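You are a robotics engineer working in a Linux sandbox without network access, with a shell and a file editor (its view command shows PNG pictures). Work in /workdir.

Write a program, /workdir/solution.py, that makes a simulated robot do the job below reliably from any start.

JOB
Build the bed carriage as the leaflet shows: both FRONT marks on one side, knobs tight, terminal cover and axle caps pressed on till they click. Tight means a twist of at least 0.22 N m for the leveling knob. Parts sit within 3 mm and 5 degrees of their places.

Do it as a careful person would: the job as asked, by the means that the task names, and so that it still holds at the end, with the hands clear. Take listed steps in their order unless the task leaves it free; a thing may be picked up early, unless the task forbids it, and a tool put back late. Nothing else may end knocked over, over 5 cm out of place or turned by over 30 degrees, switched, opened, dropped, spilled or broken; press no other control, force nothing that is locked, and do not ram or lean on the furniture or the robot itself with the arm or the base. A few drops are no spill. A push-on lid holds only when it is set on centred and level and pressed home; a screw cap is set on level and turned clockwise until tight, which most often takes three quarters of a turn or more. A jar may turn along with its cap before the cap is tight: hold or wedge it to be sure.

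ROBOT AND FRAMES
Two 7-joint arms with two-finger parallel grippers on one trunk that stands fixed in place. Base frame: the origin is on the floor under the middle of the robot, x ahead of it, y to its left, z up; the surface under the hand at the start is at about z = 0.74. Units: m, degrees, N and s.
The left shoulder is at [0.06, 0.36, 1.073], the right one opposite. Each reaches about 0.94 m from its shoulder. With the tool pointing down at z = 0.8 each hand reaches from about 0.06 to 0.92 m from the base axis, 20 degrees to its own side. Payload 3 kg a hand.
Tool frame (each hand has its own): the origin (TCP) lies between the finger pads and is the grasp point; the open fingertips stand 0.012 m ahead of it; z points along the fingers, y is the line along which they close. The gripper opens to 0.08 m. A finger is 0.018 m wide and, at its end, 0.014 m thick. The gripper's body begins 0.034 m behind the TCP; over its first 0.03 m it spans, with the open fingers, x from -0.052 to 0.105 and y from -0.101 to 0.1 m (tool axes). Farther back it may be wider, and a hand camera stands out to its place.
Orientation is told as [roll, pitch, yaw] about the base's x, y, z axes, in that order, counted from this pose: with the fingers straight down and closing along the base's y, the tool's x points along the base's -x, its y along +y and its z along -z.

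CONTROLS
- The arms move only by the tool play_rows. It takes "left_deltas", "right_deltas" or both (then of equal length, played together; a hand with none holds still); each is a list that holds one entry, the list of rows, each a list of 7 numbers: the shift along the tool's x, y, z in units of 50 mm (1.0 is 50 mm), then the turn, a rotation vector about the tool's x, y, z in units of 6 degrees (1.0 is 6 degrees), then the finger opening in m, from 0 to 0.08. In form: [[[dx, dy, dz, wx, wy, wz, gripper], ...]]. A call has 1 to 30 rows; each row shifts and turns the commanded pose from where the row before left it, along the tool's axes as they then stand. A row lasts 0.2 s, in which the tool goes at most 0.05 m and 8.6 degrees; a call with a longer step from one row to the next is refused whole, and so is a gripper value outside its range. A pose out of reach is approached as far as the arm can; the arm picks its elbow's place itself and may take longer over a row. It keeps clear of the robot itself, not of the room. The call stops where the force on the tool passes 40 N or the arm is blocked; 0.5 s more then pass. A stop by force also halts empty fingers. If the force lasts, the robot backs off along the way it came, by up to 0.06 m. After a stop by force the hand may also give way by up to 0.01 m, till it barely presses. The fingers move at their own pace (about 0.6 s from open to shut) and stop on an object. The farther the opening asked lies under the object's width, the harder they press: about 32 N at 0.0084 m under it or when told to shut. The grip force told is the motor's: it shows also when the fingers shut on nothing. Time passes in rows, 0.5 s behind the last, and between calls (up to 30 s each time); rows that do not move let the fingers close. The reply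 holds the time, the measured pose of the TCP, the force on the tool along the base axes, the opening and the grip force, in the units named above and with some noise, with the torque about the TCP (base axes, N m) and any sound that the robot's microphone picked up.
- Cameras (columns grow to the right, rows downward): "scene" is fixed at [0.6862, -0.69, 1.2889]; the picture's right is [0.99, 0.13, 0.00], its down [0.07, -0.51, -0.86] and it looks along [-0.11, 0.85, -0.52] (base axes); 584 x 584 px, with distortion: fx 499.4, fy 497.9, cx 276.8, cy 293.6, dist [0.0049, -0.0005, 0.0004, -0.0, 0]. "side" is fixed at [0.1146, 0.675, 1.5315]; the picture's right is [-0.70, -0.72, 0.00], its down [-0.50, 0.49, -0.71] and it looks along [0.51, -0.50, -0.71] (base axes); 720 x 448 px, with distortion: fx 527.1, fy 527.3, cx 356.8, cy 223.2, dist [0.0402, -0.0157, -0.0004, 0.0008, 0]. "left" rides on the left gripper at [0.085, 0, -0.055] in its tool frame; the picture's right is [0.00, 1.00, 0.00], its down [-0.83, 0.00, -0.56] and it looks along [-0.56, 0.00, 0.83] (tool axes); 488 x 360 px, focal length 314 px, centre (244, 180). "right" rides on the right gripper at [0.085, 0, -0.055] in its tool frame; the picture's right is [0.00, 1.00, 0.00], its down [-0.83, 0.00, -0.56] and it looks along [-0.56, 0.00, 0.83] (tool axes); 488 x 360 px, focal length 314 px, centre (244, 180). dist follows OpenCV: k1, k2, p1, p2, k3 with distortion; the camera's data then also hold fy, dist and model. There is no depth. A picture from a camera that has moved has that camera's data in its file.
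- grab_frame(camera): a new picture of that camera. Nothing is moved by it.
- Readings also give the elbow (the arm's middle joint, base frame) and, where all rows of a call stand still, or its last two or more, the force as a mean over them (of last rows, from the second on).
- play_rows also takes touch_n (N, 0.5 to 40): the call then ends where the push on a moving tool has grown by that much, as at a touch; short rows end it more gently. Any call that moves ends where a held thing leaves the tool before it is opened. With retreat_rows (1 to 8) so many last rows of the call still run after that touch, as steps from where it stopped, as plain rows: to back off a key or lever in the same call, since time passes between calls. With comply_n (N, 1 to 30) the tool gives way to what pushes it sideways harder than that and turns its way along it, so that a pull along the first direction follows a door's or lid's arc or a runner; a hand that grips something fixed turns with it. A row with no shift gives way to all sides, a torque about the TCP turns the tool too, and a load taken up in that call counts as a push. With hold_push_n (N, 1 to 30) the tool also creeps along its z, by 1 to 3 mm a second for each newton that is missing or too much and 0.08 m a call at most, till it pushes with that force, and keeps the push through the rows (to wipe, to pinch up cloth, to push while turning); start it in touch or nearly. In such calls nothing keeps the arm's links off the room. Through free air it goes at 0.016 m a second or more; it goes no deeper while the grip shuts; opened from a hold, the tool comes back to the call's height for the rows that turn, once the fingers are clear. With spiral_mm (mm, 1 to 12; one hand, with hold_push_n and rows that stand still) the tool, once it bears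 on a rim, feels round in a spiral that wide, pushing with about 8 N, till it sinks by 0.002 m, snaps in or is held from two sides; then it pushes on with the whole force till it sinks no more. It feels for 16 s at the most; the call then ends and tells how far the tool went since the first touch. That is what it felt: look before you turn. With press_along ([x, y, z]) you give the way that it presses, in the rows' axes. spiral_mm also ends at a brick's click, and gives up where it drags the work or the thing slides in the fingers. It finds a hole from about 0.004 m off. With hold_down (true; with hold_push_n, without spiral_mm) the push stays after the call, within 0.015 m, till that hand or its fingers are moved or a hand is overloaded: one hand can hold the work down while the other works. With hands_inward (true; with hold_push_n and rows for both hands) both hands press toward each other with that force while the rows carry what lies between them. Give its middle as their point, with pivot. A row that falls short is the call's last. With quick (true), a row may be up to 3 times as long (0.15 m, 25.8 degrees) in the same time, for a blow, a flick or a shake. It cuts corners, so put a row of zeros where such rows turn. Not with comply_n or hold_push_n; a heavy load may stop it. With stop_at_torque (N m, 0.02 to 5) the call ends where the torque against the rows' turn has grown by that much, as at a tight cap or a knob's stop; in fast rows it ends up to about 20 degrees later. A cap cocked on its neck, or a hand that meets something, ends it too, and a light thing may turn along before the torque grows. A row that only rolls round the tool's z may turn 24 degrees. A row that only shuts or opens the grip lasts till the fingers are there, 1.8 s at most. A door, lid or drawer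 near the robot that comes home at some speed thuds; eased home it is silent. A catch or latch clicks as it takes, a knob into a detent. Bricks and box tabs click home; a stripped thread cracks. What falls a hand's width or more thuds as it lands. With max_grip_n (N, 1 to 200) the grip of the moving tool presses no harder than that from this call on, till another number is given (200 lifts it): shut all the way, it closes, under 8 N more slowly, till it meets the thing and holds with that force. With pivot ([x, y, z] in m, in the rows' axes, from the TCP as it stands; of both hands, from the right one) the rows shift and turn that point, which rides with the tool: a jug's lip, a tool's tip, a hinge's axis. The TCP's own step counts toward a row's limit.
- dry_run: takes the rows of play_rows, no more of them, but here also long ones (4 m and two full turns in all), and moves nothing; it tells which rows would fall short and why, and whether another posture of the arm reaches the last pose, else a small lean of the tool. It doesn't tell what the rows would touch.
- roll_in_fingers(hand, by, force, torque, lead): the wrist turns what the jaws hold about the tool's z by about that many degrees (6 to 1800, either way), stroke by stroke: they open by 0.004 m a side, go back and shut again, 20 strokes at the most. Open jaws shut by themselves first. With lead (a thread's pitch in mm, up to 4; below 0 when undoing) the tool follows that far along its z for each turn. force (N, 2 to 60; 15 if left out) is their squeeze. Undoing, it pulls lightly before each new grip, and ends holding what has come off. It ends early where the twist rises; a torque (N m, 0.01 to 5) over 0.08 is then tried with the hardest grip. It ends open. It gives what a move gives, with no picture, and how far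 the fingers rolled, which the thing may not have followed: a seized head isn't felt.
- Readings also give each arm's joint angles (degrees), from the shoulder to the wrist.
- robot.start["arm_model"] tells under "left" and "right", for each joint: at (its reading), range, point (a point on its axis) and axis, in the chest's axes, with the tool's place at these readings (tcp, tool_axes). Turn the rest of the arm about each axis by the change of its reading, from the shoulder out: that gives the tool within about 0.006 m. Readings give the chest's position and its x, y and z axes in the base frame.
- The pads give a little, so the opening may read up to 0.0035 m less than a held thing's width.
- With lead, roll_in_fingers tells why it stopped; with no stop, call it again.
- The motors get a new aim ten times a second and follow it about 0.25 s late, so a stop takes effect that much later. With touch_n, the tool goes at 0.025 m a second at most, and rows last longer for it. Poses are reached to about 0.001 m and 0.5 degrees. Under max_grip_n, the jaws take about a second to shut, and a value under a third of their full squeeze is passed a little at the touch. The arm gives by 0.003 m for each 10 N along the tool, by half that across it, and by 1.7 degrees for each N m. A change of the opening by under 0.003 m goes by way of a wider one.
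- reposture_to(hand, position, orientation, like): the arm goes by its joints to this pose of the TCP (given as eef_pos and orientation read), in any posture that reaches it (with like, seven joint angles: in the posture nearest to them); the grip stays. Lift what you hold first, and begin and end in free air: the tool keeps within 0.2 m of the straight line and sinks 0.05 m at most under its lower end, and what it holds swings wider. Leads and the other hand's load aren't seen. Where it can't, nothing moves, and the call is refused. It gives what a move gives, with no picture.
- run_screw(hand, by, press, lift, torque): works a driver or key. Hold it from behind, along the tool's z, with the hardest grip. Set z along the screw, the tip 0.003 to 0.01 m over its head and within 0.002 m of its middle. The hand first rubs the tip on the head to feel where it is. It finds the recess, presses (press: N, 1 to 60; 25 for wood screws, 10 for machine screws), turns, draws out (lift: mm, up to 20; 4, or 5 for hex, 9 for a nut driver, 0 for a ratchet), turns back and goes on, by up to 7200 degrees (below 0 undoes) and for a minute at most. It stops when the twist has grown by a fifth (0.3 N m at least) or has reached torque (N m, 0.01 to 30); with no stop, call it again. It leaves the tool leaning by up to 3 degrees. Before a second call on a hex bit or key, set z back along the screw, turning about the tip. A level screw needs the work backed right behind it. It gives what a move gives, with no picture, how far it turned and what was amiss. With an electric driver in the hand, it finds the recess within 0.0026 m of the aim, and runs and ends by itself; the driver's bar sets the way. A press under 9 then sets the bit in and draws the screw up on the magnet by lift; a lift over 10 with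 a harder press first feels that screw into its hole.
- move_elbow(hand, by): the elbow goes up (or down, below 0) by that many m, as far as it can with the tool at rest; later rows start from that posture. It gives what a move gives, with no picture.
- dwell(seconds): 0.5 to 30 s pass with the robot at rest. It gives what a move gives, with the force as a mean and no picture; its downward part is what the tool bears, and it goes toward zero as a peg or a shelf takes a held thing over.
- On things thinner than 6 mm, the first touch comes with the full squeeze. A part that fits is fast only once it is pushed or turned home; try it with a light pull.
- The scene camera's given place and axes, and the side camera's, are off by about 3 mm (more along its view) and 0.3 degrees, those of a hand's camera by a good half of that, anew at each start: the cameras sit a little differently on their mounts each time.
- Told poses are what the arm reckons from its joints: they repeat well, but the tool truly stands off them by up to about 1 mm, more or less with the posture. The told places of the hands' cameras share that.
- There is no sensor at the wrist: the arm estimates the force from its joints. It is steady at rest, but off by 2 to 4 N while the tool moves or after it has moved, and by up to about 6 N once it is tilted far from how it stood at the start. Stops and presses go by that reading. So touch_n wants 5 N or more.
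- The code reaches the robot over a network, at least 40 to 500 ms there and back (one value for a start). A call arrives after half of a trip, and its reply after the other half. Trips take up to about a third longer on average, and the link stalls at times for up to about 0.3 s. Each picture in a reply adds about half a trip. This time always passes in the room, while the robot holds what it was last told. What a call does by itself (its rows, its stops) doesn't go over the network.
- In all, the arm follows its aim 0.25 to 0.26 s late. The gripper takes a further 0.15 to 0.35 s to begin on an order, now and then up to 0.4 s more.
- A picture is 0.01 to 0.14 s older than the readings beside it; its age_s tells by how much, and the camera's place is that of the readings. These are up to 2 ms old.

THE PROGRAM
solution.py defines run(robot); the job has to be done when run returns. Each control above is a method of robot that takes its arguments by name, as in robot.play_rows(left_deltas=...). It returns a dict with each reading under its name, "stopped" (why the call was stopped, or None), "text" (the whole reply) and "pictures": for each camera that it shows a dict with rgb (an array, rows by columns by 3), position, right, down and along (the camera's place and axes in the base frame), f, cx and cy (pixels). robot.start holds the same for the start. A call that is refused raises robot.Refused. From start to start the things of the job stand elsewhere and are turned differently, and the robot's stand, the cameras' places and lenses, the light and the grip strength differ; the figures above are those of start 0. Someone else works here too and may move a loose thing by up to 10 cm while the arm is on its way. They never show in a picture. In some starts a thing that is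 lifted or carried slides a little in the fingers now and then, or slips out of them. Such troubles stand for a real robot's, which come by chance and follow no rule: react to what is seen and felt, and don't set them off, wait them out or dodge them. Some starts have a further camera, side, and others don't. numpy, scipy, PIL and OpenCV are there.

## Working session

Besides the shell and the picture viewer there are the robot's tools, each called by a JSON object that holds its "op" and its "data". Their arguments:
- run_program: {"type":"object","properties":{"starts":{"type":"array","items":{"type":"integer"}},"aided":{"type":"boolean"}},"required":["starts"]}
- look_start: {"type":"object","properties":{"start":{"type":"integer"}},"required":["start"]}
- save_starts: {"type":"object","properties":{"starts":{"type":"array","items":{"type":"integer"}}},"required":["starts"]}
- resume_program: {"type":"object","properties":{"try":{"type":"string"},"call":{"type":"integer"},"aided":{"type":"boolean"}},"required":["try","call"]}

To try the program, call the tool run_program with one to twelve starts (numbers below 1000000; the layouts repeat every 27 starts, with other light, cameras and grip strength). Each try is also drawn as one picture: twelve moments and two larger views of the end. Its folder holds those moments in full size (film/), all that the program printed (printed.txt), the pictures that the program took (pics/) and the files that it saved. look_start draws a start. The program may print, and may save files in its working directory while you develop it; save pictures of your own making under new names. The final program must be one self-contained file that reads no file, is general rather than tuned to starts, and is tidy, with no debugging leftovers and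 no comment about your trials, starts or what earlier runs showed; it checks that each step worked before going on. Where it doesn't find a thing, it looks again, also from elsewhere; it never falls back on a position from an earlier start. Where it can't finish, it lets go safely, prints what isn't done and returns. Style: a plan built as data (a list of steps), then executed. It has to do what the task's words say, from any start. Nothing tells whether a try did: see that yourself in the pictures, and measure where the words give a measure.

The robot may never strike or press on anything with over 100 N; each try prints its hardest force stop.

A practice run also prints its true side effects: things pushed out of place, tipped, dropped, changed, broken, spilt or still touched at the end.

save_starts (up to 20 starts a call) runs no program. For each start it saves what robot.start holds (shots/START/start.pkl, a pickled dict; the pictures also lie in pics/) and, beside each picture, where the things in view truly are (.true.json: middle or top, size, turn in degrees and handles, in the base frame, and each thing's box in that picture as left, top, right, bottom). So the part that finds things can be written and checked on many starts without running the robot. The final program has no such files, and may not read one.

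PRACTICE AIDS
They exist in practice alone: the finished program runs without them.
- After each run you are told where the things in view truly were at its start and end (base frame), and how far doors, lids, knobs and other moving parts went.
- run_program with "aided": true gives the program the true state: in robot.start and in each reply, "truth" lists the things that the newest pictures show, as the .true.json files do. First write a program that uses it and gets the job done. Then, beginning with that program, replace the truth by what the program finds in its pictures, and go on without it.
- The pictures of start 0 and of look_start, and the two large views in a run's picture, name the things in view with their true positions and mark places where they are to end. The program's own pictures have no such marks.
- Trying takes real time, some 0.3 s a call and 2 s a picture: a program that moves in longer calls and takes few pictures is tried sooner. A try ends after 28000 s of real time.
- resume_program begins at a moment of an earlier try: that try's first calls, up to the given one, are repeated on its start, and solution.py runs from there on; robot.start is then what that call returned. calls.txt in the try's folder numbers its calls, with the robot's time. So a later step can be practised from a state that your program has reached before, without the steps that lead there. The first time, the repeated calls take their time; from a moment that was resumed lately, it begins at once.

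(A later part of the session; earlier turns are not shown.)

```bash
cd /workdir && cat src/e_job.py dev/hooks.py dev/fast.py
```

```text
# ---------------------------------------------------------------- the job

class Builder:
    def __init__(self, robot):
        self.robot = robot
        self.hands = [Hand(robot, 'left'), Hand(robot, 'right')]
        self.hand = self.hands[0]
        self.bench = None

    # ---- getting about

    def use(self, hand):
        """Makes this the working hand; the other goes to its rest."""
        for other in self.hands:
            if other is not hand and np.linalg.norm(other.aim.at - other.rest.at) > 0.01:
                self.travel(other, other.rest, 0.08)
        self.hand = hand
        return hand

    def travel(self, hand, goal, gap=None):
        """Goes up, across and down to a pose; where the straight way is not free, by a point nearer the robot."""
        height = CRUISE + (0.02 if hand.load and hand.load.kind is PLATE else 0)
        start, end = (pose.at_height(max(pose.at[2], height)) for pose in (hand.aim, goal))
        obstacles = self.bench.leaflet if self.bench else np.zeros((0, 3))
        boxes = gripper_boxes(0, 0.08)
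        if hand.load and hand.load.kind is PLATE:
            boxes = np.vstack([boxes, [[(-0.095, -0.001, -0.03), (0.095, 0.08, 0.03)]]])
        routes = [[start, end]]
        for back in (0.05, 0.1, 0.16, 0.22):
            via = (start.at + end.at) / 2 - (back, 0, 0)
            routes.append([start, Pose(via, start.axes), Pose(via, end.axes), end])
        route = next((route for route in routes if all(
            hand.stretch(pose) < STRETCH + 3 * MM and room_around(pose, boxes, obstacles) > 5 * MM
            for pose in hand.path(route))), routes[-1])
        hand.move(hand.rows(route[:1]) + hand.rows(route[1:], gap) + hand.rows([goal], pace=0.025))

    def look_from(self, hand, eye, lean=10):
        """A picture with the hand's camera at this point, or as near to it as the arm gets."""
        axes = tool_axes(0, lean)
        pose = Pose(eye - axes @ CAMERA.at, axes)
        while hand.stretch(pose) > STRETCH - 0.01:
            pose = pose.shifted((hand.shoulder - pose.at) * (0.01, 0.01, 0))
        self.travel(self.use(hand), pose, 0.08)
        return hand.look()

    # ---- finding things

    def find_bench(self):
        views = [View(picture, opening=0.08 if name in ('left', 'right') else None)
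                 for name, picture in self.robot.start['pictures'].items()]
        bed = spot_bed(views)
        for hand, x in product(self.hands, (0.4, 0.55)):
            bed = bed or spot_bed([self.look_from(hand, [x, 0.12 * hand.sign, TABLE + 0.42])])
        if bed is None:
            raise Setback('the bed was not found')
        self.bench = bench = Bench(bed)
        views = self.sweep()
        bed, share = fit_bed(views[1:-1], bed, (8, 8, 0, 0, 0, 4))
        if share < 0.5:
            raise Setback('the edges of the bed were not made out')
        bench.bed = lettered_side(views, bed, (0, 90, 180, 270),
                                  np.vstack([patch(-63, -57, y, y + 18, 0, 1) for y in (22, -40)]))
        leaflet = find_leaflet(views, bench.bed.at)
        bench.leaflet = leaflet(LEAFLET) if leaflet else bench.leaflet
        bench.stand = find_stand(views, bench.bed.at)
        self.take_stock(views)
        bench.ground = np.vstack([bench.bed(NEST)] + [thing.points() for thing in bench.loose if thing.clear]
                                 + ([bench.stand(STAND)] if bench.stand else []))

    def sweep(self, back=0.17):
        """Pictures of the whole work area, in their order from left to right."""
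        views = []
        for hand in sorted(self.hands, key=lambda hand: hand is not self.hand):
            views += [self.look_from(hand, self.bench.bed.at + (-back, y, 0.36))
                      for y in ((0.12, 0.27, 0.42) if hand.sign > 0 else (-0.03, -0.18, -0.33))]
        return sorted(views, key=lambda view: -view.eye.at[1])

    def take_stock(self, views):
        bench = self.bench
        bench.loose = []
        if not any(step.kind is PLATE for step in bench.fitted):
            plate = find_plate(views, bench.bed.at)
            bench.loose += [Thing(PLATE, plate)] if plate else []
        for view in views:
            bench.notice(view)

    def locate_bed(self, view):
        """Corrects the bed's pose from close by, which also takes out the small errors of this arm."""
        pose, share = fit_bed([view], self.bench.bed, (2, 2, 0, 0, 0, 0.1), (9, 4, 2))
        if share > 0.4 and apart(pose.at, self.bench.bed.at) < 3 * MM:
            self.bench.bed = pose

    def is_seated(self, step, view):
        seat = self.bench.home(step)
        if step.kind is PLATE:
            pose, share = fit_plate([view], seat, (3, 3, 2, 1, 1, 1), (9, 4, 2))
            return share > 0.45 and np.linalg.norm(pose.at - seat.at) < 4.5 * MM
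        return view.filling(step.kind, seat)[0] > 0.6

    # ---- handling

    def pick(self, transfer, place):
        """Looks at the thing from just above, takes it, and returns the transfer as it then stands."""
        bench, kind = self.bench, transfer.thing.kind
        for _ in range(4):
            hand, thing = self.use(transfer.hand), transfer.thing
            self.travel(hand, transfer.start.at_height(CRUISE + (0.03 if kind is PLATE else 0)), transfer.opening)
            view, expected = hand.look(), thing.pose.at
            seen = [other for other in bench.notice(view) if other.kind is kind and other.clear and other in bench.loose]
            if kind is PLATE:
                thing.pose, share = fit_plate([view], thing.pose, (4, 4, 2, 1, 1, 2))
                seen = [thing] if share > 0.55 else []
            thing = min(seen, key=lambda other: apart(other.pose.at, expected), default=None)
            transfer = thing and plan_transfer(bench, self.hands, [thing], place, hand)
            if not transfer:
                raise Setback(f'the {kind.name} can no longer be taken where it was seen')
            if transfer.hand is hand and apart(thing.pose.at, expected) < 0.02:
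                break
        else:
            raise Setback(f'the {kind.name} was seen elsewhere each time')
        self.travel(hand, transfer.start.shifted((0.045 if kind is PLATE else 0.03) * UP), transfer.opening)
        if hand.feel([transfer.start], 8, 0.005) and hand.pose.at[2] > transfer.start.at[2] + 1.5 * MM:
            raise Setback(f'the hand met something on its way to the {kind.name}')
        hand.set_fingers(0, kind.squeeze)
        if not -4 * MM < hand.opening - transfer.grip.width < 1.5 * MM:
            raise Setback(f'the fingers did not shut on the {kind.name}')
        bench.loose.remove(thing)
        held = hand.pose.inverse() * thing.pose
        hand.load = Thing(kind, held.shifted([0, -held.at[1], 0]))
        return transfer

    def measure_load(self, hand, view):
        """Notes how far the held part has slid down in the fingers."""
        kind, expected = hand.load.kind, hand.pose * hand.load.pose
        if kind is not PLATE:
            view.opening = None
            scores = [np.subtract(*view.filling(kind, expected.shifted(-slide * MM * UP))) for slide in range(12)]
            if max(scores) > max(scores[:2]) + 0.15:
                hand.load.pose = hand.pose.inverse() * expected.shifted(-np.argmax(scores) * MM * UP)
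        return hand.pose * hand.load.pose

    def put_on(self, step, transfer):
        """Takes the held part over its seat, lines the two up, and feels it home."""
        hand, kind = transfer.hand, step.kind
        over = kind.entry + 9 * MM
        self.travel(hand, transfer.end.shifted(over * UP))
        for spiral in (4, 6, 6):
            view = hand.look()
            self.locate_bed(view)
            seat, part = self.bench.seat(step), self.measure_load(hand, view)
            if kind.symmetry:
                seat = max((seat.turned(yaw) for yaw in range(0, 360, kind.symmetry)),
                           key=lambda pose: pose.axes[:, 0] @ part.axes[:, 0])
            goal = Pose(seat.at, seat.axes if kind is PLATE else part.axes) * hand.load.pose.inverse()
            if kind is not PLATE:
                goal = Pose(goal.at, hand.aim.axes)
            hand.heard_click = False
            hand.feel([goal.shifted((over - 3 * MM) * UP), goal.shifted(-1 * MM * UP)], 5, 2.5 * MM)
            for _ in range(3):
                height = hand.pose.at[2]
                if hand.heard_click or not kind.clicks and height < goal.at[2] + 2 * MM:
                    break
                hand.press(10, spiral_mm=spiral)
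                if hand.pose.at[2] > height - 4 * MM:
                    break
            if hand.heard_click or hand.pose.at[2] < goal.at[2] + min(kind.entry / 2, 4 * MM):
                return hand.pose * hand.load.pose
            hand.move(hand.rows([goal.shifted(over * UP)], pace=0.01))
        raise Setback(f'the {kind.name} did not go on')

    def set_down(self, hand, end):
        """Lowers the held part until it stands, at about this pose of the tool, and lets go."""
        self.travel(hand, end.shifted(0.015 * UP))
        hand.feel([end.shifted(-3 * MM * UP)], 6, 2.5 * MM)
        kind, pose = hand.load.kind, hand.pose * hand.load.pose
        hand.set_fingers(hand.opening + 9 * MM)
        self.bench.loose.append(Thing(kind, pose, distance=1))

    def tighten(self, step, knob):
        """Runs a knob down its stud stroke by stroke, until the wrist feels it tight."""
        knob = knob.at_height(self.bench.home(step).at[2])
        obstacles = self.bench.obstacles()
        plans = [(hand, *plan_strokes(hand, knob, obstacles)) for hand in self.hands]
        hand, start, sweep = max(plans, key=lambda plan: min(plan[2], 60) + (plan[0] is self.hand))
        if sweep < 20:
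            raise Setback('no hand has room to turn the knob')
        wide, upright = KNOB.size[0] + 10 * MM, start.axes[2, 2] < -0.999
        axis = np.array([0, 0, 1.0]) if upright else -UP @ start.axes

        def rolls(degrees, gap, rate):
            count = int(np.ceil(abs(degrees) / rate))
            return [[0, 0, 0, *axis * degrees / count / 6, gap]] * count

        def strokes(count, sweep, rate, torque):
            hand.move(hand.rows([start], wide))
            rows = [[0] * 7] + rolls(sweep, 0, rate) + [[0] * 6 + [wide]] + rolls(-sweep, wide, 24 if upright else 16)
            stopped = hand.play(rows * min(count, max(1, 30 // len(rows))), stop_at_torque=torque, max_grip_n=32,
                                **({} if upright else {'quick': True}))
            if stopped:
                hand.set_fingers(wide)
            return stopped, sweep * min(count, max(1, 30 // len(rows)))

        if hand is self.hand and upright and hand.aim.axes[2, 2] < -0.999:
            hand.move(hand.rows([hand.aim.at_height(start.at[2])], wide))
        else:
            self.travel(self.use(hand), start, wide)
        turned = 0
        while turned < 3300:
            stopped, by = strokes(9, sweep, 24 if upright else 16, 0.25)
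            turned += by
            if stopped and strokes(1, min(sweep, 45), 3, 0.34)[0]:
                return
        raise Setback('the knob did not get tight')

    # ---- the steps

    def arrange(self, step):
        """A transfer of some part to its seat; where there is none, things are first moved to make one."""
        bench, seat = self.bench, self.bench.seat(step)
        for round_ in range(4):
            things = [thing for thing in bench.parts(step.kind) if thing.clear]
            transfer = plan_transfer(bench, self.hands, things, seat, self.hand)
            if transfer:
                return transfer
            if any(self.relay(thing, seat) for thing in things):
                continue
            if round_ % 2 == 0 or not any(self.relay(plate) for plate in bench.parts(PLATE)):
                self.take_stock(self.sweep(0.17 - 0.02 * round_))
        raise Setback(f'no {step.kind.name} was found that can be taken')

    def relay(self, thing, seat=None):
        """Moves a thing to a free place, from which it can be taken to the seat if one is given."""
        bench = self.bench
        for place in bench.free_places(thing, thing.pose.at if seat is None else (thing.pose.at + seat.at) / 2 - (0.15, 0, 0)):
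            if seat is None and apart(place.at, thing.pose.at) < 0.04:
                continue
            transfer = plan_transfer(bench, self.hands, [thing], place, self.hand)
            if transfer is None:
                continue
            thing.pose, before = place, thing.pose
            onward = seat is None or plan_transfer(bench, self.hands, [thing], seat)
            thing.pose = before
            if onward:
                transfer = self.pick(transfer, place)
                self.set_down(transfer.hand, transfer.end)
                return True
        return False

    def fit_part(self, step):
        bench = self.bench
        transfer = self.pick(self.arrange(step), bench.seat(step))
        hand = transfer.hand
        pose = self.put_on(step, transfer)
        hand.set_fingers(transfer.grip.width + 8 * MM)
        if step.tighten:
            self.tighten(step, pose)
        self.travel(self.hand, self.hand.aim.at_height(CRUISE + 0.02))
        if not self.is_seated(step, self.hand.look()):
            raise Setback(f'the {step.kind.name} is not seen in its place')
        bench.fitted[step] = Thing(step.kind, bench.home(step))

    def recover(self):
        """Gets the working hand empty and clear."""
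        hand = self.hand
        hand.aim = hand.pose
        if hand.load:
            self.travel(hand, hand.aim.at_height(CRUISE + 0.02))
            thing = Thing(hand.load.kind, hand.pose * hand.load.pose)
            for place in self.bench.free_places(thing, self.bench.bed.at - (0.15, 0, 0)):
                end = Pose(place.at, thing.pose.axes) * hand.load.pose.inverse()
                if hand.reaches(end):
                    self.set_down(hand, end)
                    break
        hand.set_fingers(min(hand.opening + 8 * MM, 0.08))
        self.travel(hand, hand.aim.at_height(CRUISE + 0.02))

    def carry_out(self, step):
        for _ in range(4):
            try:
                self.fit_part(step)
                return
            except Setback as setback:
                print(f'{step}: {setback}')
                self.recover()
                self.take_stock(self.sweep())
        raise Setback(f'{step} failed each time')

    def withdraw(self):
        for hand in sorted(self.hands, key=lambda hand: hand is not self.hand):
            self.travel(hand, hand.rest, 0.08)


def run(robot):
    builder, todo = Builder(robot), list(PLAN)
    try:
        builder.find_bench()
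        while todo:
            builder.carry_out(todo[0])
            print(f'done: {todo.pop(0)}')
    except (Setback, robot.Refused) as setback:
        print(f'stopped, because {setback}; not done: ' + '; '.join(map(str, todo)))
    builder.withdraw()

# ================= development hooks (not part of the final program)
import pickle as _pk, time as _time, traceback as _tb
np.set_printoptions(precision=1, suppress=True, linewidth=220)
_S = {'t': 0, 'n': 0, 'truth': {}, 'call': 0}
_print = print
def _log(*a):
    with open('log.txt', 'a') as f: _print(f"[{_S['t']:.0f} c{_S['call']}]", *a, file=f)
def print(*a, **k): _log(*a)
def _truth(kind, at):
    T = [t for t in _S.get('last', []) if t['name'] == kind.name]
    if not T: return None
    return min(T, key=lambda t: np.linalg.norm(np.array(t['centre']) - at))
def _err(kind, pose):
    c = pose([0, 0, 0.0145 if kind is PLATE else kind.size[2] / 2]); t = _truth(kind, c)
    return '' if t is None else f"err {(c - t['centre']) * 1e3} tilt {t['tilt']} yaw {t['yaw']} foot {t['foot_top_z'][0]}"
class _Robot:
    def __init__(s, r): s.r, s.start, s.Refused = r, r.start, r.Refused
    def __getattr__(s, n):
        f = getattr(s.r, n)
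        def g(**k):
            r = f(**k); _S['call'] += 1; _S['t'] = r.get('t', _S['t'])
            if n == 'grab_frame':
                _S['last'] = r.get('truth', []); _S['reply'] = r
                for t in _S['last']:
                    if not any(u['name'] == t['name'] and np.linalg.norm(np.array(u['centre']) - t['centre']) < .004 for u in _S['truth'].values()):
                        _S['truth'][len(_S['truth'])] = t
                        if _S['call'] > 16 and t['foot_top_z'][0] < .752 or t['tilt'] > 15: _log('   TRUTH new', t['name'], t['centre'], 'tilt', t['tilt'])
            elif n == 'play_rows':
                h = 'left' if 'left_deltas' in k else 'right'
                x = [l for l in r['text'].split('\n') if not l.startswith(('t:', 'left_', 'right_', 'chest', 'left joints', 'right joints', 'stops so'))]
                x = [l.replace("the force on the tool changed by as much as was asked; the commanded pose now lies on the row's line, as far along as the tool got", 'TOUCH').replace('the commanded pose is now the measured one', 'SYNC').replace('stopped in ', '').replace(f' ({h} hand)', '').replace(f'the {h} tool went since the first touch', 'went').replace('it sank and bears again, or is held from two sides', 'SANK') for l in x]
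                o = {a: b for a, b in k.items() if a in ('touch_n', 'hold_push_n', 'stop_at_torque')}
                if x or (o and 'stop_at_torque' not in o): _log('    ', h[0], len(k[h + '_deltas'][0]), o, np.array(r[h + '_eef_pos']) * 1e3, r[h + '_orientation'], 'F', r[h + '_ft_force'], 'o', r[h + '_opening'], x or '')
            return r
        return g
def _wrap(cls, name, after=None, before=None):
    f = getattr(cls, name)
    def g(*a, **k):
        b = before and before(*a, **k); r = f(*a, **k)
        if after: after(r, b, *a, **k)
        return r
    setattr(cls, name, g)
def _yaw(p): return round(float(np.degrees(np.arctan2(p.axes[1, 0], p.axes[0, 0]))), 2)
def _looked(v, b, h):
    ld = h.load and (h.load.kind.name, h.load.pose.at, h.load.pose.axes)
    _pk.dump(dict(pictures=_S['reply']['pictures'], truth=_S['last'], mount=h.mount, gain=h.gain, opening=h.opening, pose=(h.pose.at, h.pose.axes), load=ld), open(f"v{_S['call']:03d}.pkl", 'wb'))
_wrap(Hand, 'look', _looked)
def _moved(r, b, h, rows):
    e = (h.pose.at - h.aim.at) * 1e3; a = np.degrees(Rotation.from_matrix(h.pose.axes.T @ h.aim.axes).magnitude())
    if np.linalg.norm(e) > 1.6 or a > 1: _log('   OFF AIM', h.side, e, round(a, 1), h.aim.at * 1e3, h.angles(h.aim), round(h.stretch(h.aim), 3))
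_wrap(Hand, 'move', _moved)
def _stock(r, b, s, v):
    _log('stock', ' | '.join(f"{k.name.split()[1]} " + ' '.join(f"({t.pose.at[0]*1e3:.0f},{t.pose.at[1]*1e3:.0f}{'' if t.clear else '?'})" for t in s.bench.parts(k)) for k in (PLATE,) + SMALL_KINDS))
_wrap(Builder, 'take_stock', _stock)
def _bench(r, b, s):
    B = s.bench; F = B.leaflet[B.leaflet[:, 2] < .745]
    _log('bed', B.bed.at * 1e3, _yaw(B.bed), 'stand', B.stand and ((B.stand.at - B.bed.at) * 1e3, _yaw(B.stand)), 'leaflet', len(F) and ((F[0] - B.bed.at) * 1e3, (F[-1] - B.bed.at) * 1e3), 'mounts', [h.mount * 1e3 for h in s.hands])
_wrap(Builder, 'find_bench', _bench)
def _picked(t, b, s, t0, place):
    h = t.hand
    _log('  picked', t.thing.kind.name, h.side, f'lean {t.grip.lean} shift {t.grip.shift*1e3:.0f} tip {t.grip.tip*1e3:.0f} yaw {h.angles(t.start)[2]:.0f}>{h.angles(t.end)[2]:.0f} cost {t.cost:.1f}', t.thing.pose.at * 1e3, _err(t.thing.kind, t.thing.pose), 'o', h.opening)
_wrap(Builder, 'pick', _picked)
_fit0 = fit
def fit(*a, **k):
    r = _fit0(*a, **k); _S['share'] = round(float(r[1]), 2); _S['fit'] = r[0]; return r
_wrap(Builder, 'locate_bed', lambda r, b, s, v: _log('  bed local', s.bench.bed.at * 1e3, _yaw(s.bench.bed), _S['share']))
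_wrap(Builder, 'measure_load', lambda r, b, s, h, v: _log('  load moved', (r.at - b.at) * 1e3, 'before:', _err(h.load.kind, b)), lambda s, h, v: h.pose * h.load.pose)
_wrap(Builder, 'is_seated', lambda r, b, s, step, v: _log('  seated', r, _S['share'] if step.kind is PLATE else np.array(v.filling(step.kind, s.bench.home(step))) * 100, _err(step.kind, s.bench.home(step))))
_wrap(Builder, 'put_on', lambda r, b, s, step, t: _log('  on at', (r.at - s.bench.seat(step).at) * 1e3, 'click', t.hand.heard_click))
_run0 = run
def run(robot):
    t0 = _time.time()
    try: _run0(_Robot(robot))
    except Exception: _log(_tb.format_exc()); _print('CRASH')
    _log('wall', round(_time.time() - t0))

# ---- dev: no tightening, go on after a failed step
THREAD = 0.0
Builder.tighten = lambda s, step, knob: None
def _carry(s, step):
    for i in range(2):
        try:
            if i and step.kind is PLATE and False: return
            s.fit_part(step); return
        except Setback as e:
            _log('SETBACK', step, e)
            s.recover(); s.take_stock(s.sweep())
            if 'was found' in str(e): break
    _log('SKIPPED', step)
    if step.kind is PLATE: raise Setback('no plate')
Builder.carry_out = _carry
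```

View /workdir/start0/pics/000_scene.png

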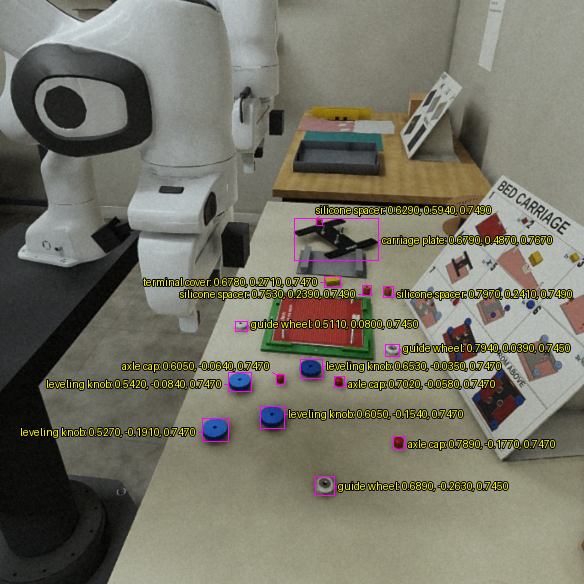

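```bash
cd /workdir && cat tmp/t7.py tmp/ld.py tmp/sv.py tmp/sum.sh tmp/plan1.py; ls runs; cat runs/012_start9/log.txt | head -70 | cut -c1-220
```

```text
# detection on sweeps and hovers against truth
from ld import *
import os,re,time
def bench_of(r):
    vs=[load(r,n) for n in calls(r)[:6]]; views=sorted([v for v,d in vs],key=lambda v:-v.eye.at[1])
    b=Bench(spot_bed(views)); b.bed,_=fit_bed(views[1:-1],b.bed,(8,8,0,0,0,4)); b.bed=lettered_side(views,b.bed,(0,90,180,270),np.vstack([patch(-63,-57,y,y+18,0,1) for y in (22,-40)]))
    b.leaflet=find_leaflet(views,b.bed.at); b.stand=find_stand(views,b.bed.at)
    T={}
    for v,d in vs:
        for t in d['truth']: T[(t['name'],tuple(np.round(t['centre'],2)))]=t
    return b,views,list(T.values())
if __name__=='__main__':
  for r in sys.argv[1:] or sorted(x for x in os.listdir('/workdir/runs') if x.startswith(('011','012'))):
    b,views,T=bench_of(r); t0=time.time()
    P=find_plate(views,b.bed.at); t1=time.time(); b.loose=[Thing(PLATE,P)]
    seen=set(t for v in views for t in b.notice(v))
    out=[]
    for t in T:
        if t['name'] not in KINDS: continue
        k=KINDS[t['name']]; c=[x for x in b.parts(k) if apart(x.pose.at,t['centre'])<.006]
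        if len(c)!=1 or (c[0] not in seen and k is not PLATE): out.append(f"MISS {k.name} {t['centre']} {len(c)}")
    for x in b.loose:
        if not any(t['name']==x.kind.name and apart(x.pose.at,t['centre'])<.006 for t in T): out.append(f"FP {x.kind.name} {(x.pose.at-b.bed.at)*1e3} {x in seen}")
    print(r,round(t1-t0,1),round(time.time()-t1,1),*out,sep='\n    ' if out else ' ')
import sys,pickle,glob,numpy as np,cv2
sys.path.insert(0,'/workdir')
import main as M
from main import *
np.set_printoptions(precision=1,suppress=True,linewidth=200)
def load(r,n):
    d=pickle.load(open(f'/workdir/runs/{r}/v{int(n):03d}.pkl','rb'))
    v=View(list(d['pictures'].values())[0],d['mount'],d['gain'],d['opening']); d['tool']=Pose(*d['pose']); d['side']=list(d['pictures'])[0]
    return v,d
def calls(r): return sorted(int(f.split('/v')[-1][:-4]) for f in glob.glob(f'/workdir/runs/{r}/v*.pkl'))
KINDS={k.name:k for k in SMALL_KINDS+(PLATE,)}
BEDX={}
import sys,pickle,numpy as np,cv2
out,cols,scale=sys.argv[1],int(sys.argv[2]),float(sys.argv[3])
ims=[]
for f in sys.argv[4:]:
    r,n=f.split(':')
    d=pickle.load(open(f'/workdir/runs/{r}/v{int(n):03d}.pkl','rb'))
    p=list(d['pictures'].values())[0]
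    im=cv2.resize(np.ascontiguousarray(p['rgb'][...,::-1]),None,fx=scale,fy=scale,interpolation=cv2.INTER_CUBIC)
    cv2.putText(im,f,(4,14),0,0.5,(0,255,255),1);ims.append(im)
while len(ims)%cols: ims.append(ims[0]*0)
cv2.imwrite(out,np.vstack([np.hstack(ims[i:i+cols]) for i in range(0,len(ims),cols)]))
#!/bin/bash
# sum.sh run : troubles only
for d in /workdir/runs/$1_start*; do echo "== $d"; grep -E "SETBACK|SKIPPED|left the tool|TRUTH|seated False|stopped|Traceback|wall|force on|blocked|short|^\[[0-9]+ c[0-9]+\] [a-z]+ [a-z]+ at " $d/log.txt | cut -c1-${2:-190}; done
import sys,time,pickle,glob,json
exec(open('main.py').read())
np.set_printoptions(precision=0,suppress=True,linewidth=200)
class R: pass
for s in (map(int,sys.argv[1:]) if len(sys.argv)>1 else range(27)):
    r=R(); r.start=pickle.load(open(f'shots/{s}/start.pkl','rb')); B=Builder(r)
    b=spot_bed([View(p,opening=.08 if k in('left','right') else None) for k,p in r.start['pictures'].items()])
    b.at[:2]=np.round((b.at[:2]-.01)/.05)*.05+.01
    B.bench=be=Bench(b); be.stand=Pose(b.at+[.014,.253,-.013])
    T={tuple(t['centre']):t for f in glob.glob(f'shots/{s}/pics/*.true.json') for t in json.load(open(f))['things']}
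    for t in T.values():
        k=[k for k in SMALL_KINDS+(PLATE,) if k.name==t['name']][0]
        be.loose.append(Thing(k,Pose([*t['centre'][:2],t['centre'][2]-.0145 if k is PLATE else .74],turn('z',t['yaw']+90) if k.symmetry else np.eye(3))))
    be.ground=np.vstack([be.bed(NEST),be.stand(STAND)]+[t.points() for t in be.loose])
    for h in B.hands: h.aim=h.rest
    out=[];t0=time.time()
    def pick(tr,place): be.loose.remove(tr.thing); B.hand=tr.hand; out.append(f'{{{tr.thing.kind.name.split()[1][:2]} {tr.hand.side[0]}{tr.grip.lean}'); B.pl=Thing(tr.thing.kind,place); return tr
    def sd(h,e): be.loose.append(B.pl); out.append(f'>{(B.pl.pose.at-b.at)*1e3}}}')
    B.pick=pick;B.set_down=sd;B.take_stock=lambda v:None;B.sweep=lambda *a:None
    for st in PLAN:
        try:
            tr=B.arrange(st); be.loose.remove(tr.thing); B.hand=tr.hand
            x=f"{st.kind.name.split()[1][:2]}:{tr.hand.side[0]}"+(f"{tr.grip.lean}" if tr.grip.lean else '')+(f"s{tr.grip.shift*1e3:.0f}" if tr.grip.shift else '')
            if st.tighten:
                x+='('+','.join(str(plan_strokes(h,be.seat(st).shifted(-THREAD*UP),be.obstacles())[1]) for h in B.hands)+')'
            out.append(x)
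        except Setback as e: out.append(f'FAIL[{st}]')
        be.fitted[st]=Thing(st.kind,be.seat(st).shifted(-THREAD*st.tighten*UP))
    print(s,' '.join(out),round(time.time()-t0))
003_start0
004_start0
005_start0
006_start0
007_start0
008_start0
009_start0
010_start1
010_start12
010_start16
010_start20
010_start3
010_start7
011_start0
011_start1
011_start2
012_start4
012_start5
012_start6
012_start7
012_start8
012_start9
[16 c14] stock plate (747,299) | cover (716,113) | spacer (650,166) (604,44) (643,18) (797,101) | knob (600,-137) (639,-271) (716,-215) (758,-287) | wheel (611,-63) (593,-361) (855,-402) | cap (861,-229) (902,-194) (891,
[16 c14] bed [759.1 -40.2 753. ] -0.26 stand (array([ 12., 252., -13.]), 0.0) leaflet (array([ 259.6, -241.6,  -13. ]), array([198.4, 173.9, -13. ])) mounts [array([ 0.2, -0.1,  0.4]), array([-0.8, -0.4, -2.2])]
[29 c19]      l 6 {'touch_n': 8} [716.1 116.5 757.8] [0.2, 30.1, 86.4] F [-1.2, -1.3, -0.4] o 0.04 
[31 c20] SETBACK terminal cover at (69, 0) the fingers did not shut on the terminal cover
[37 c24]    TRUTH new terminal cover [0.629, 0.122, 0.747] tilt 0
[48 c35] stock plate (746,299) | cover (630,123) | spacer (650,166) (604,44) (643,18) (798,101) | knob (600,-137) (639,-271) (717,-215) (759,-287) | wheel (611,-64) (594,-361) (856,-402) | cap (862,-229) (902,-194) (892,
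[58 c39]      r 7 {'touch_n': 8} [628.4 121.8 756.7] [-0.1, -14.9, 81.7] F [-1.4, -0.4, 0.9] o 0.04 
[60 c40]   picked terminal cover right lean -15 shift 0 tip 3 yaw 82>-0 cost 5.6 [628.5 121.7 740. ] err [-0.5 -0.3  0. ] tilt 0 yaw 172.0 foot 0.74 o 0.0306
[63 c42]   bed local [756.3 -41.1 753. ] -0.27 0.75
[63 c42]   load moved [-0.  0. -5.] before: err [-0.7  0.4  2.8] tilt 0 yaw 90.0 foot 0.768
[66 c43]      r 9 {'touch_n': 5} [825.7 -41.  781.8] [0.1, -14.9, -0.4] F [-1.3, 0.2, -0.1] o 0.0302 ['row 9: TOUCH']
[69 c44]      r 3 {'hold_push_n': 10} [827.6 -40.2 772.9] [0.2, -14.9, -0.5] F [-1.2, -1.3, 1.9] o 0.0302 ['went: [0.002, 0.001, -0.0086]', 'heard: snap', 'row 3: SANK; SYNC']
[69 c44]   on at [ 2.4  1.2 -2. ] click True
[72 c47]   seated True [87.3 14.5] err [-3.7 -1.4  0. ] tilt 0 yaw 90.0 foot 0.753
[72 c47] done: terminal cover at (69, 0)
[80 c49]    OFF AIM left [0.1 0.1 1.6] 0.5 [797.7 101.2 835.7] [  0. -15. -15.] 0.646
[84 c52]      l 7 {'touch_n': 8} [797.4 100.2 760.9] [0.0, -15.5, -15.0] F [0.6, -0.7, -0.5] o 0.0248 
[86 c53]   picked silicone spacer left lean -15 shift 0 tip 6 yaw -15>-30 cost 3.7 [797.1 101.  740. ] err [ 0.1 -0.   0. ] tilt 0 yaw -133.0 foot 0.74 o 0.0155
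[89 c54]      l 6 {} [818.   25.5 816.4] [0.1, -15.1, -30.6] F [1.5, -2.2, -0.6] o 0.0 ['row 6: the held thing left the tool; SYNC']
[89 c54] SETBACK silicone spacer at (62, 68) the silicone spacer left the fingers
[93 c58]    TRUTH new silicone spacer [0.777, 0.074, 0.749] tilt 180
[104 c66]    OFF AIM right [-0.2  1.9 -0.7] 0.2 [ 660.3 -220.2 1043.8] [ 0. 10.  0.] 0.596
[106 c69] stock plate (746,299) | cover  | spacer (650,166) (603,44) (643,19) (777,74) | knob (600,-137) (639,-270) (717,-215) (759,-287) | wheel (612,-64) (593,-361) (855,-402) | cap (862,-229) (902,-194) (891,-302)
[119 c74]      l 7 {'touch_n': 8} [649.4 164.5 758.4] [0.1, -15.0, -14.9] F [0.3, -1.5, -0.8] o 0.0252 
[120 c75]   picked silicone spacer left lean -15 shift 0 tip 6 yaw -15>-30 cost 3.8 [650.1 164.9 740. ] err [ 0.1 -0.1  0. ] tilt 0 yaw 141.0 foot 0.74 o 0.0155
[122 c77]   bed local [759.1 -41.  753. ] -0.26 0.76
[122 c77]   load moved [0. 0. 0.] before: err [-0.4  0.3 -0.6] tilt 1 yaw 125.0 foot 0.795
[125 c78]      l 19 {'touch_n': 5} [821.3  27.3 805.7] [0.1, -14.9, -30.3] F [0.3, -1.4, 0.7] o 0.0155 ['row 7: TOUCH']
[129 c79]      l 3 {'hold_push_n': 10} [821.5  27.2 772.1] [0.2, -15.5, -30.4] F [-0.6, -0.6, 1.2] o 0.0155 ['went: [0.0002, 0.0001, -0.0334]', 'row 3: SANK; SYNC']
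[129 c79]   on at [ 0.9  0.2 -0.2] click False
[131 c82]   seated True [82.   5.5] err [-0.6 -0.3  0. ] tilt 0 yaw 125.0 foot 0.753
[131 c82] done: silicone spacer at (62, 68)
[142 c87]      r 6 {'touch_n': 8} [602.7  42.4 757.7] [-0.1, -9.8, 29.8] F [-2.7, 0.7, 1.7] o 0.0245 
[144 c88]   picked silicone spacer right lean -10 shift 0 tip 6 yaw 30>30 cost 3.1 [601.9  43.  740. ] err [-2.1  0.   0. ] tilt 0 yaw -147.0 foot 0.74 o 0.0151
[147 c90]   bed local [757.7 -40.  753. ] -0.39 0.69
[147 c90]   load moved [0. 0. 0.] before: err [-1.7  0.3 -0.7] tilt 0 yaw -147.0 foot 0.798
[152 c91]      r 19 {'touch_n': 5} [ 820.  -108.9  770.1] [-0.1, -9.9, 29.9] F [-2.2, 0.2, 0.7] o 0.0151 ['row 19: TOUCH']
[152 c91]   on at [ 0.4 -0.7 -0.6] click False
[154 c94]   seated True [81.8  5. ] err [-1.7  0.6  0. ] tilt 0 yaw -147.0 foot 0.753
[154 c94] done: silicone spacer at (62, -68)
[160 c98]      r 6 {'touch_n': 8} [641.3  19.6 756.8] [-0.2, -0.3, 0.1] F [-1.6, -0.5, 0.2] o 0.0241 
[162 c99]   picked silicone spacer right lean 0 shift 0 tip 6 yaw 0>15 cost 1.8 [640.9  18.7 740. ] err [-2.1  0.7  0. ] tilt 0 yaw -148.0 foot 0.74 o 0.0155
[165 c101]   bed local [758.8 -40.1 753. ] -0.49 0.91
[165 c101]   load moved [0. 0. 0.] before: err [-1.8  0.4 -0.6] tilt 0 yaw -135.0 foot 0.797
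[167 c102]      r 19 {'touch_n': 5} [ 696.7 -107.5  802.6] [-0.2, -0.3, 14.2] F [-0.9, -1.2, 0.7] o 0.0155 ['row 7: TOUCH']
[171 c103]      r 3 {'hold_push_n': 10} [ 695.8 -107.8  769.2] [-0.1, -0.7, 14.3] F [-3.0, -0.8, 0.5] o 0.0155 ['went: [-0.0008, -0.0001, -0.0333]', 'row 3: SANK; SYNC']
[171 c103]   on at [-0.6 -0.3 -0.6] click False
[174 c106]   seated True [78.8  7.3] err [-0.8 -0.6  0. ] tilt 0 yaw -135.0 foot 0.753
[174 c106] done: silicone spacer at (-62, -68)
[184 c111]      l 7 {'touch_n': 8} [777.7  73.2 757.5] [0.0, -0.2, -89.9] F [-0.1, -1.0, -0.1] o 0.0252 
[186 c112]   picked silicone spacer left lean 0 shift 0 tip 6 yaw -90>-30 cost 2.4 [777.3  73.4 740. ] err [ 0.3 -0.6  0. ] tilt 180 yaw -12.0 foot 0.74 o 0.0155
[188 c114]    TRUTH new silicone spacer [0.696, 0.029, 0.806] tilt 180
[188 c114]   bed local [759.6 -40.7 753. ] -0.48 1.0
[188 c114]   load moved [0. 0. 0.] before: err [ 1.2 -0.7 -0.2] tilt 180 yaw 47.0 foot 0.796
[193 c115]      l 19 {'touch_n': 5} [698.8  27.2 769.9] [0.0, 0.0, -30.5] F [0.0, -0.6, 0.9] o 0.0155 ['row 19: TOUCH']
[193 c115]   on at [ 0.4 -0.5 -0.2] click False
[196 c118]    TRUTH new silicone spacer [0.698, 0.028, 0.762] tilt 180
[196 c118]   seated True [80.5  4.3] err [ 0.2 -0.2  0. ] tilt 180 yaw 48.0 foot 0.753
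[196 c118] done: silicone spacer at (-62, 68)
[202 c122]      l 10 {'touch_n': 8} [745.4 299.1 761.4] [-6.5, -6.1, 31.5] F [0.2, -1.2, 0.0] o 0.0655 
[204 c123]   picked carriage plate left lean -10 shift 0 tip -7 yaw 32>-0 cost 2.2 [745.9 298.4 754.6] err [-0.1  0.3  0. ] tilt 8 yaw -59.0 foot 0.74 o 0.0536
[208 c125]   bed local [759.6 -40.7 753. ] -0.48 0.39
[208 c125]   load moved [0. 0. 0.] before: err [-0.4 -0.4  0.5] tilt 0 yaw -90.0 foot 0.795
[211 c126]      l 12 {'touch_n': 5} [759.4 -40.4 778.9] [-0.1, -10.0, -0.7] F [-0.2, -1.2, -1.8] o 0.0536 ['row 12: TOUCH']
[211 c126]   on at [0.3 0.3 1. ] click False
[214 c129]   seated True 0.88 err [-0.4 -0.7  0.5] tilt 0 yaw -90.0 foot 0.771
[214 c129] done: carriage plate at (0, 0)
[219 c133]      l 6 {'touch_n': 8} [ 602.  -139.   756.4] [0.2, -15.0, -45.2] F [1.3, -1.1, -0.1] o 0.0446 
[221 c134]   picked leveling knob left lean -15 shift 0 tip 3 yaw -45>-30 cost 2.3 [ 601.7 -138.6  740. ] err [-0.3 -0.6  0. ] tilt 0 yaw -92.0 foot 0.74 o 0.0349
[224 c136]   bed local [759.6 -40.7 753. ] -0.48 0.39
```

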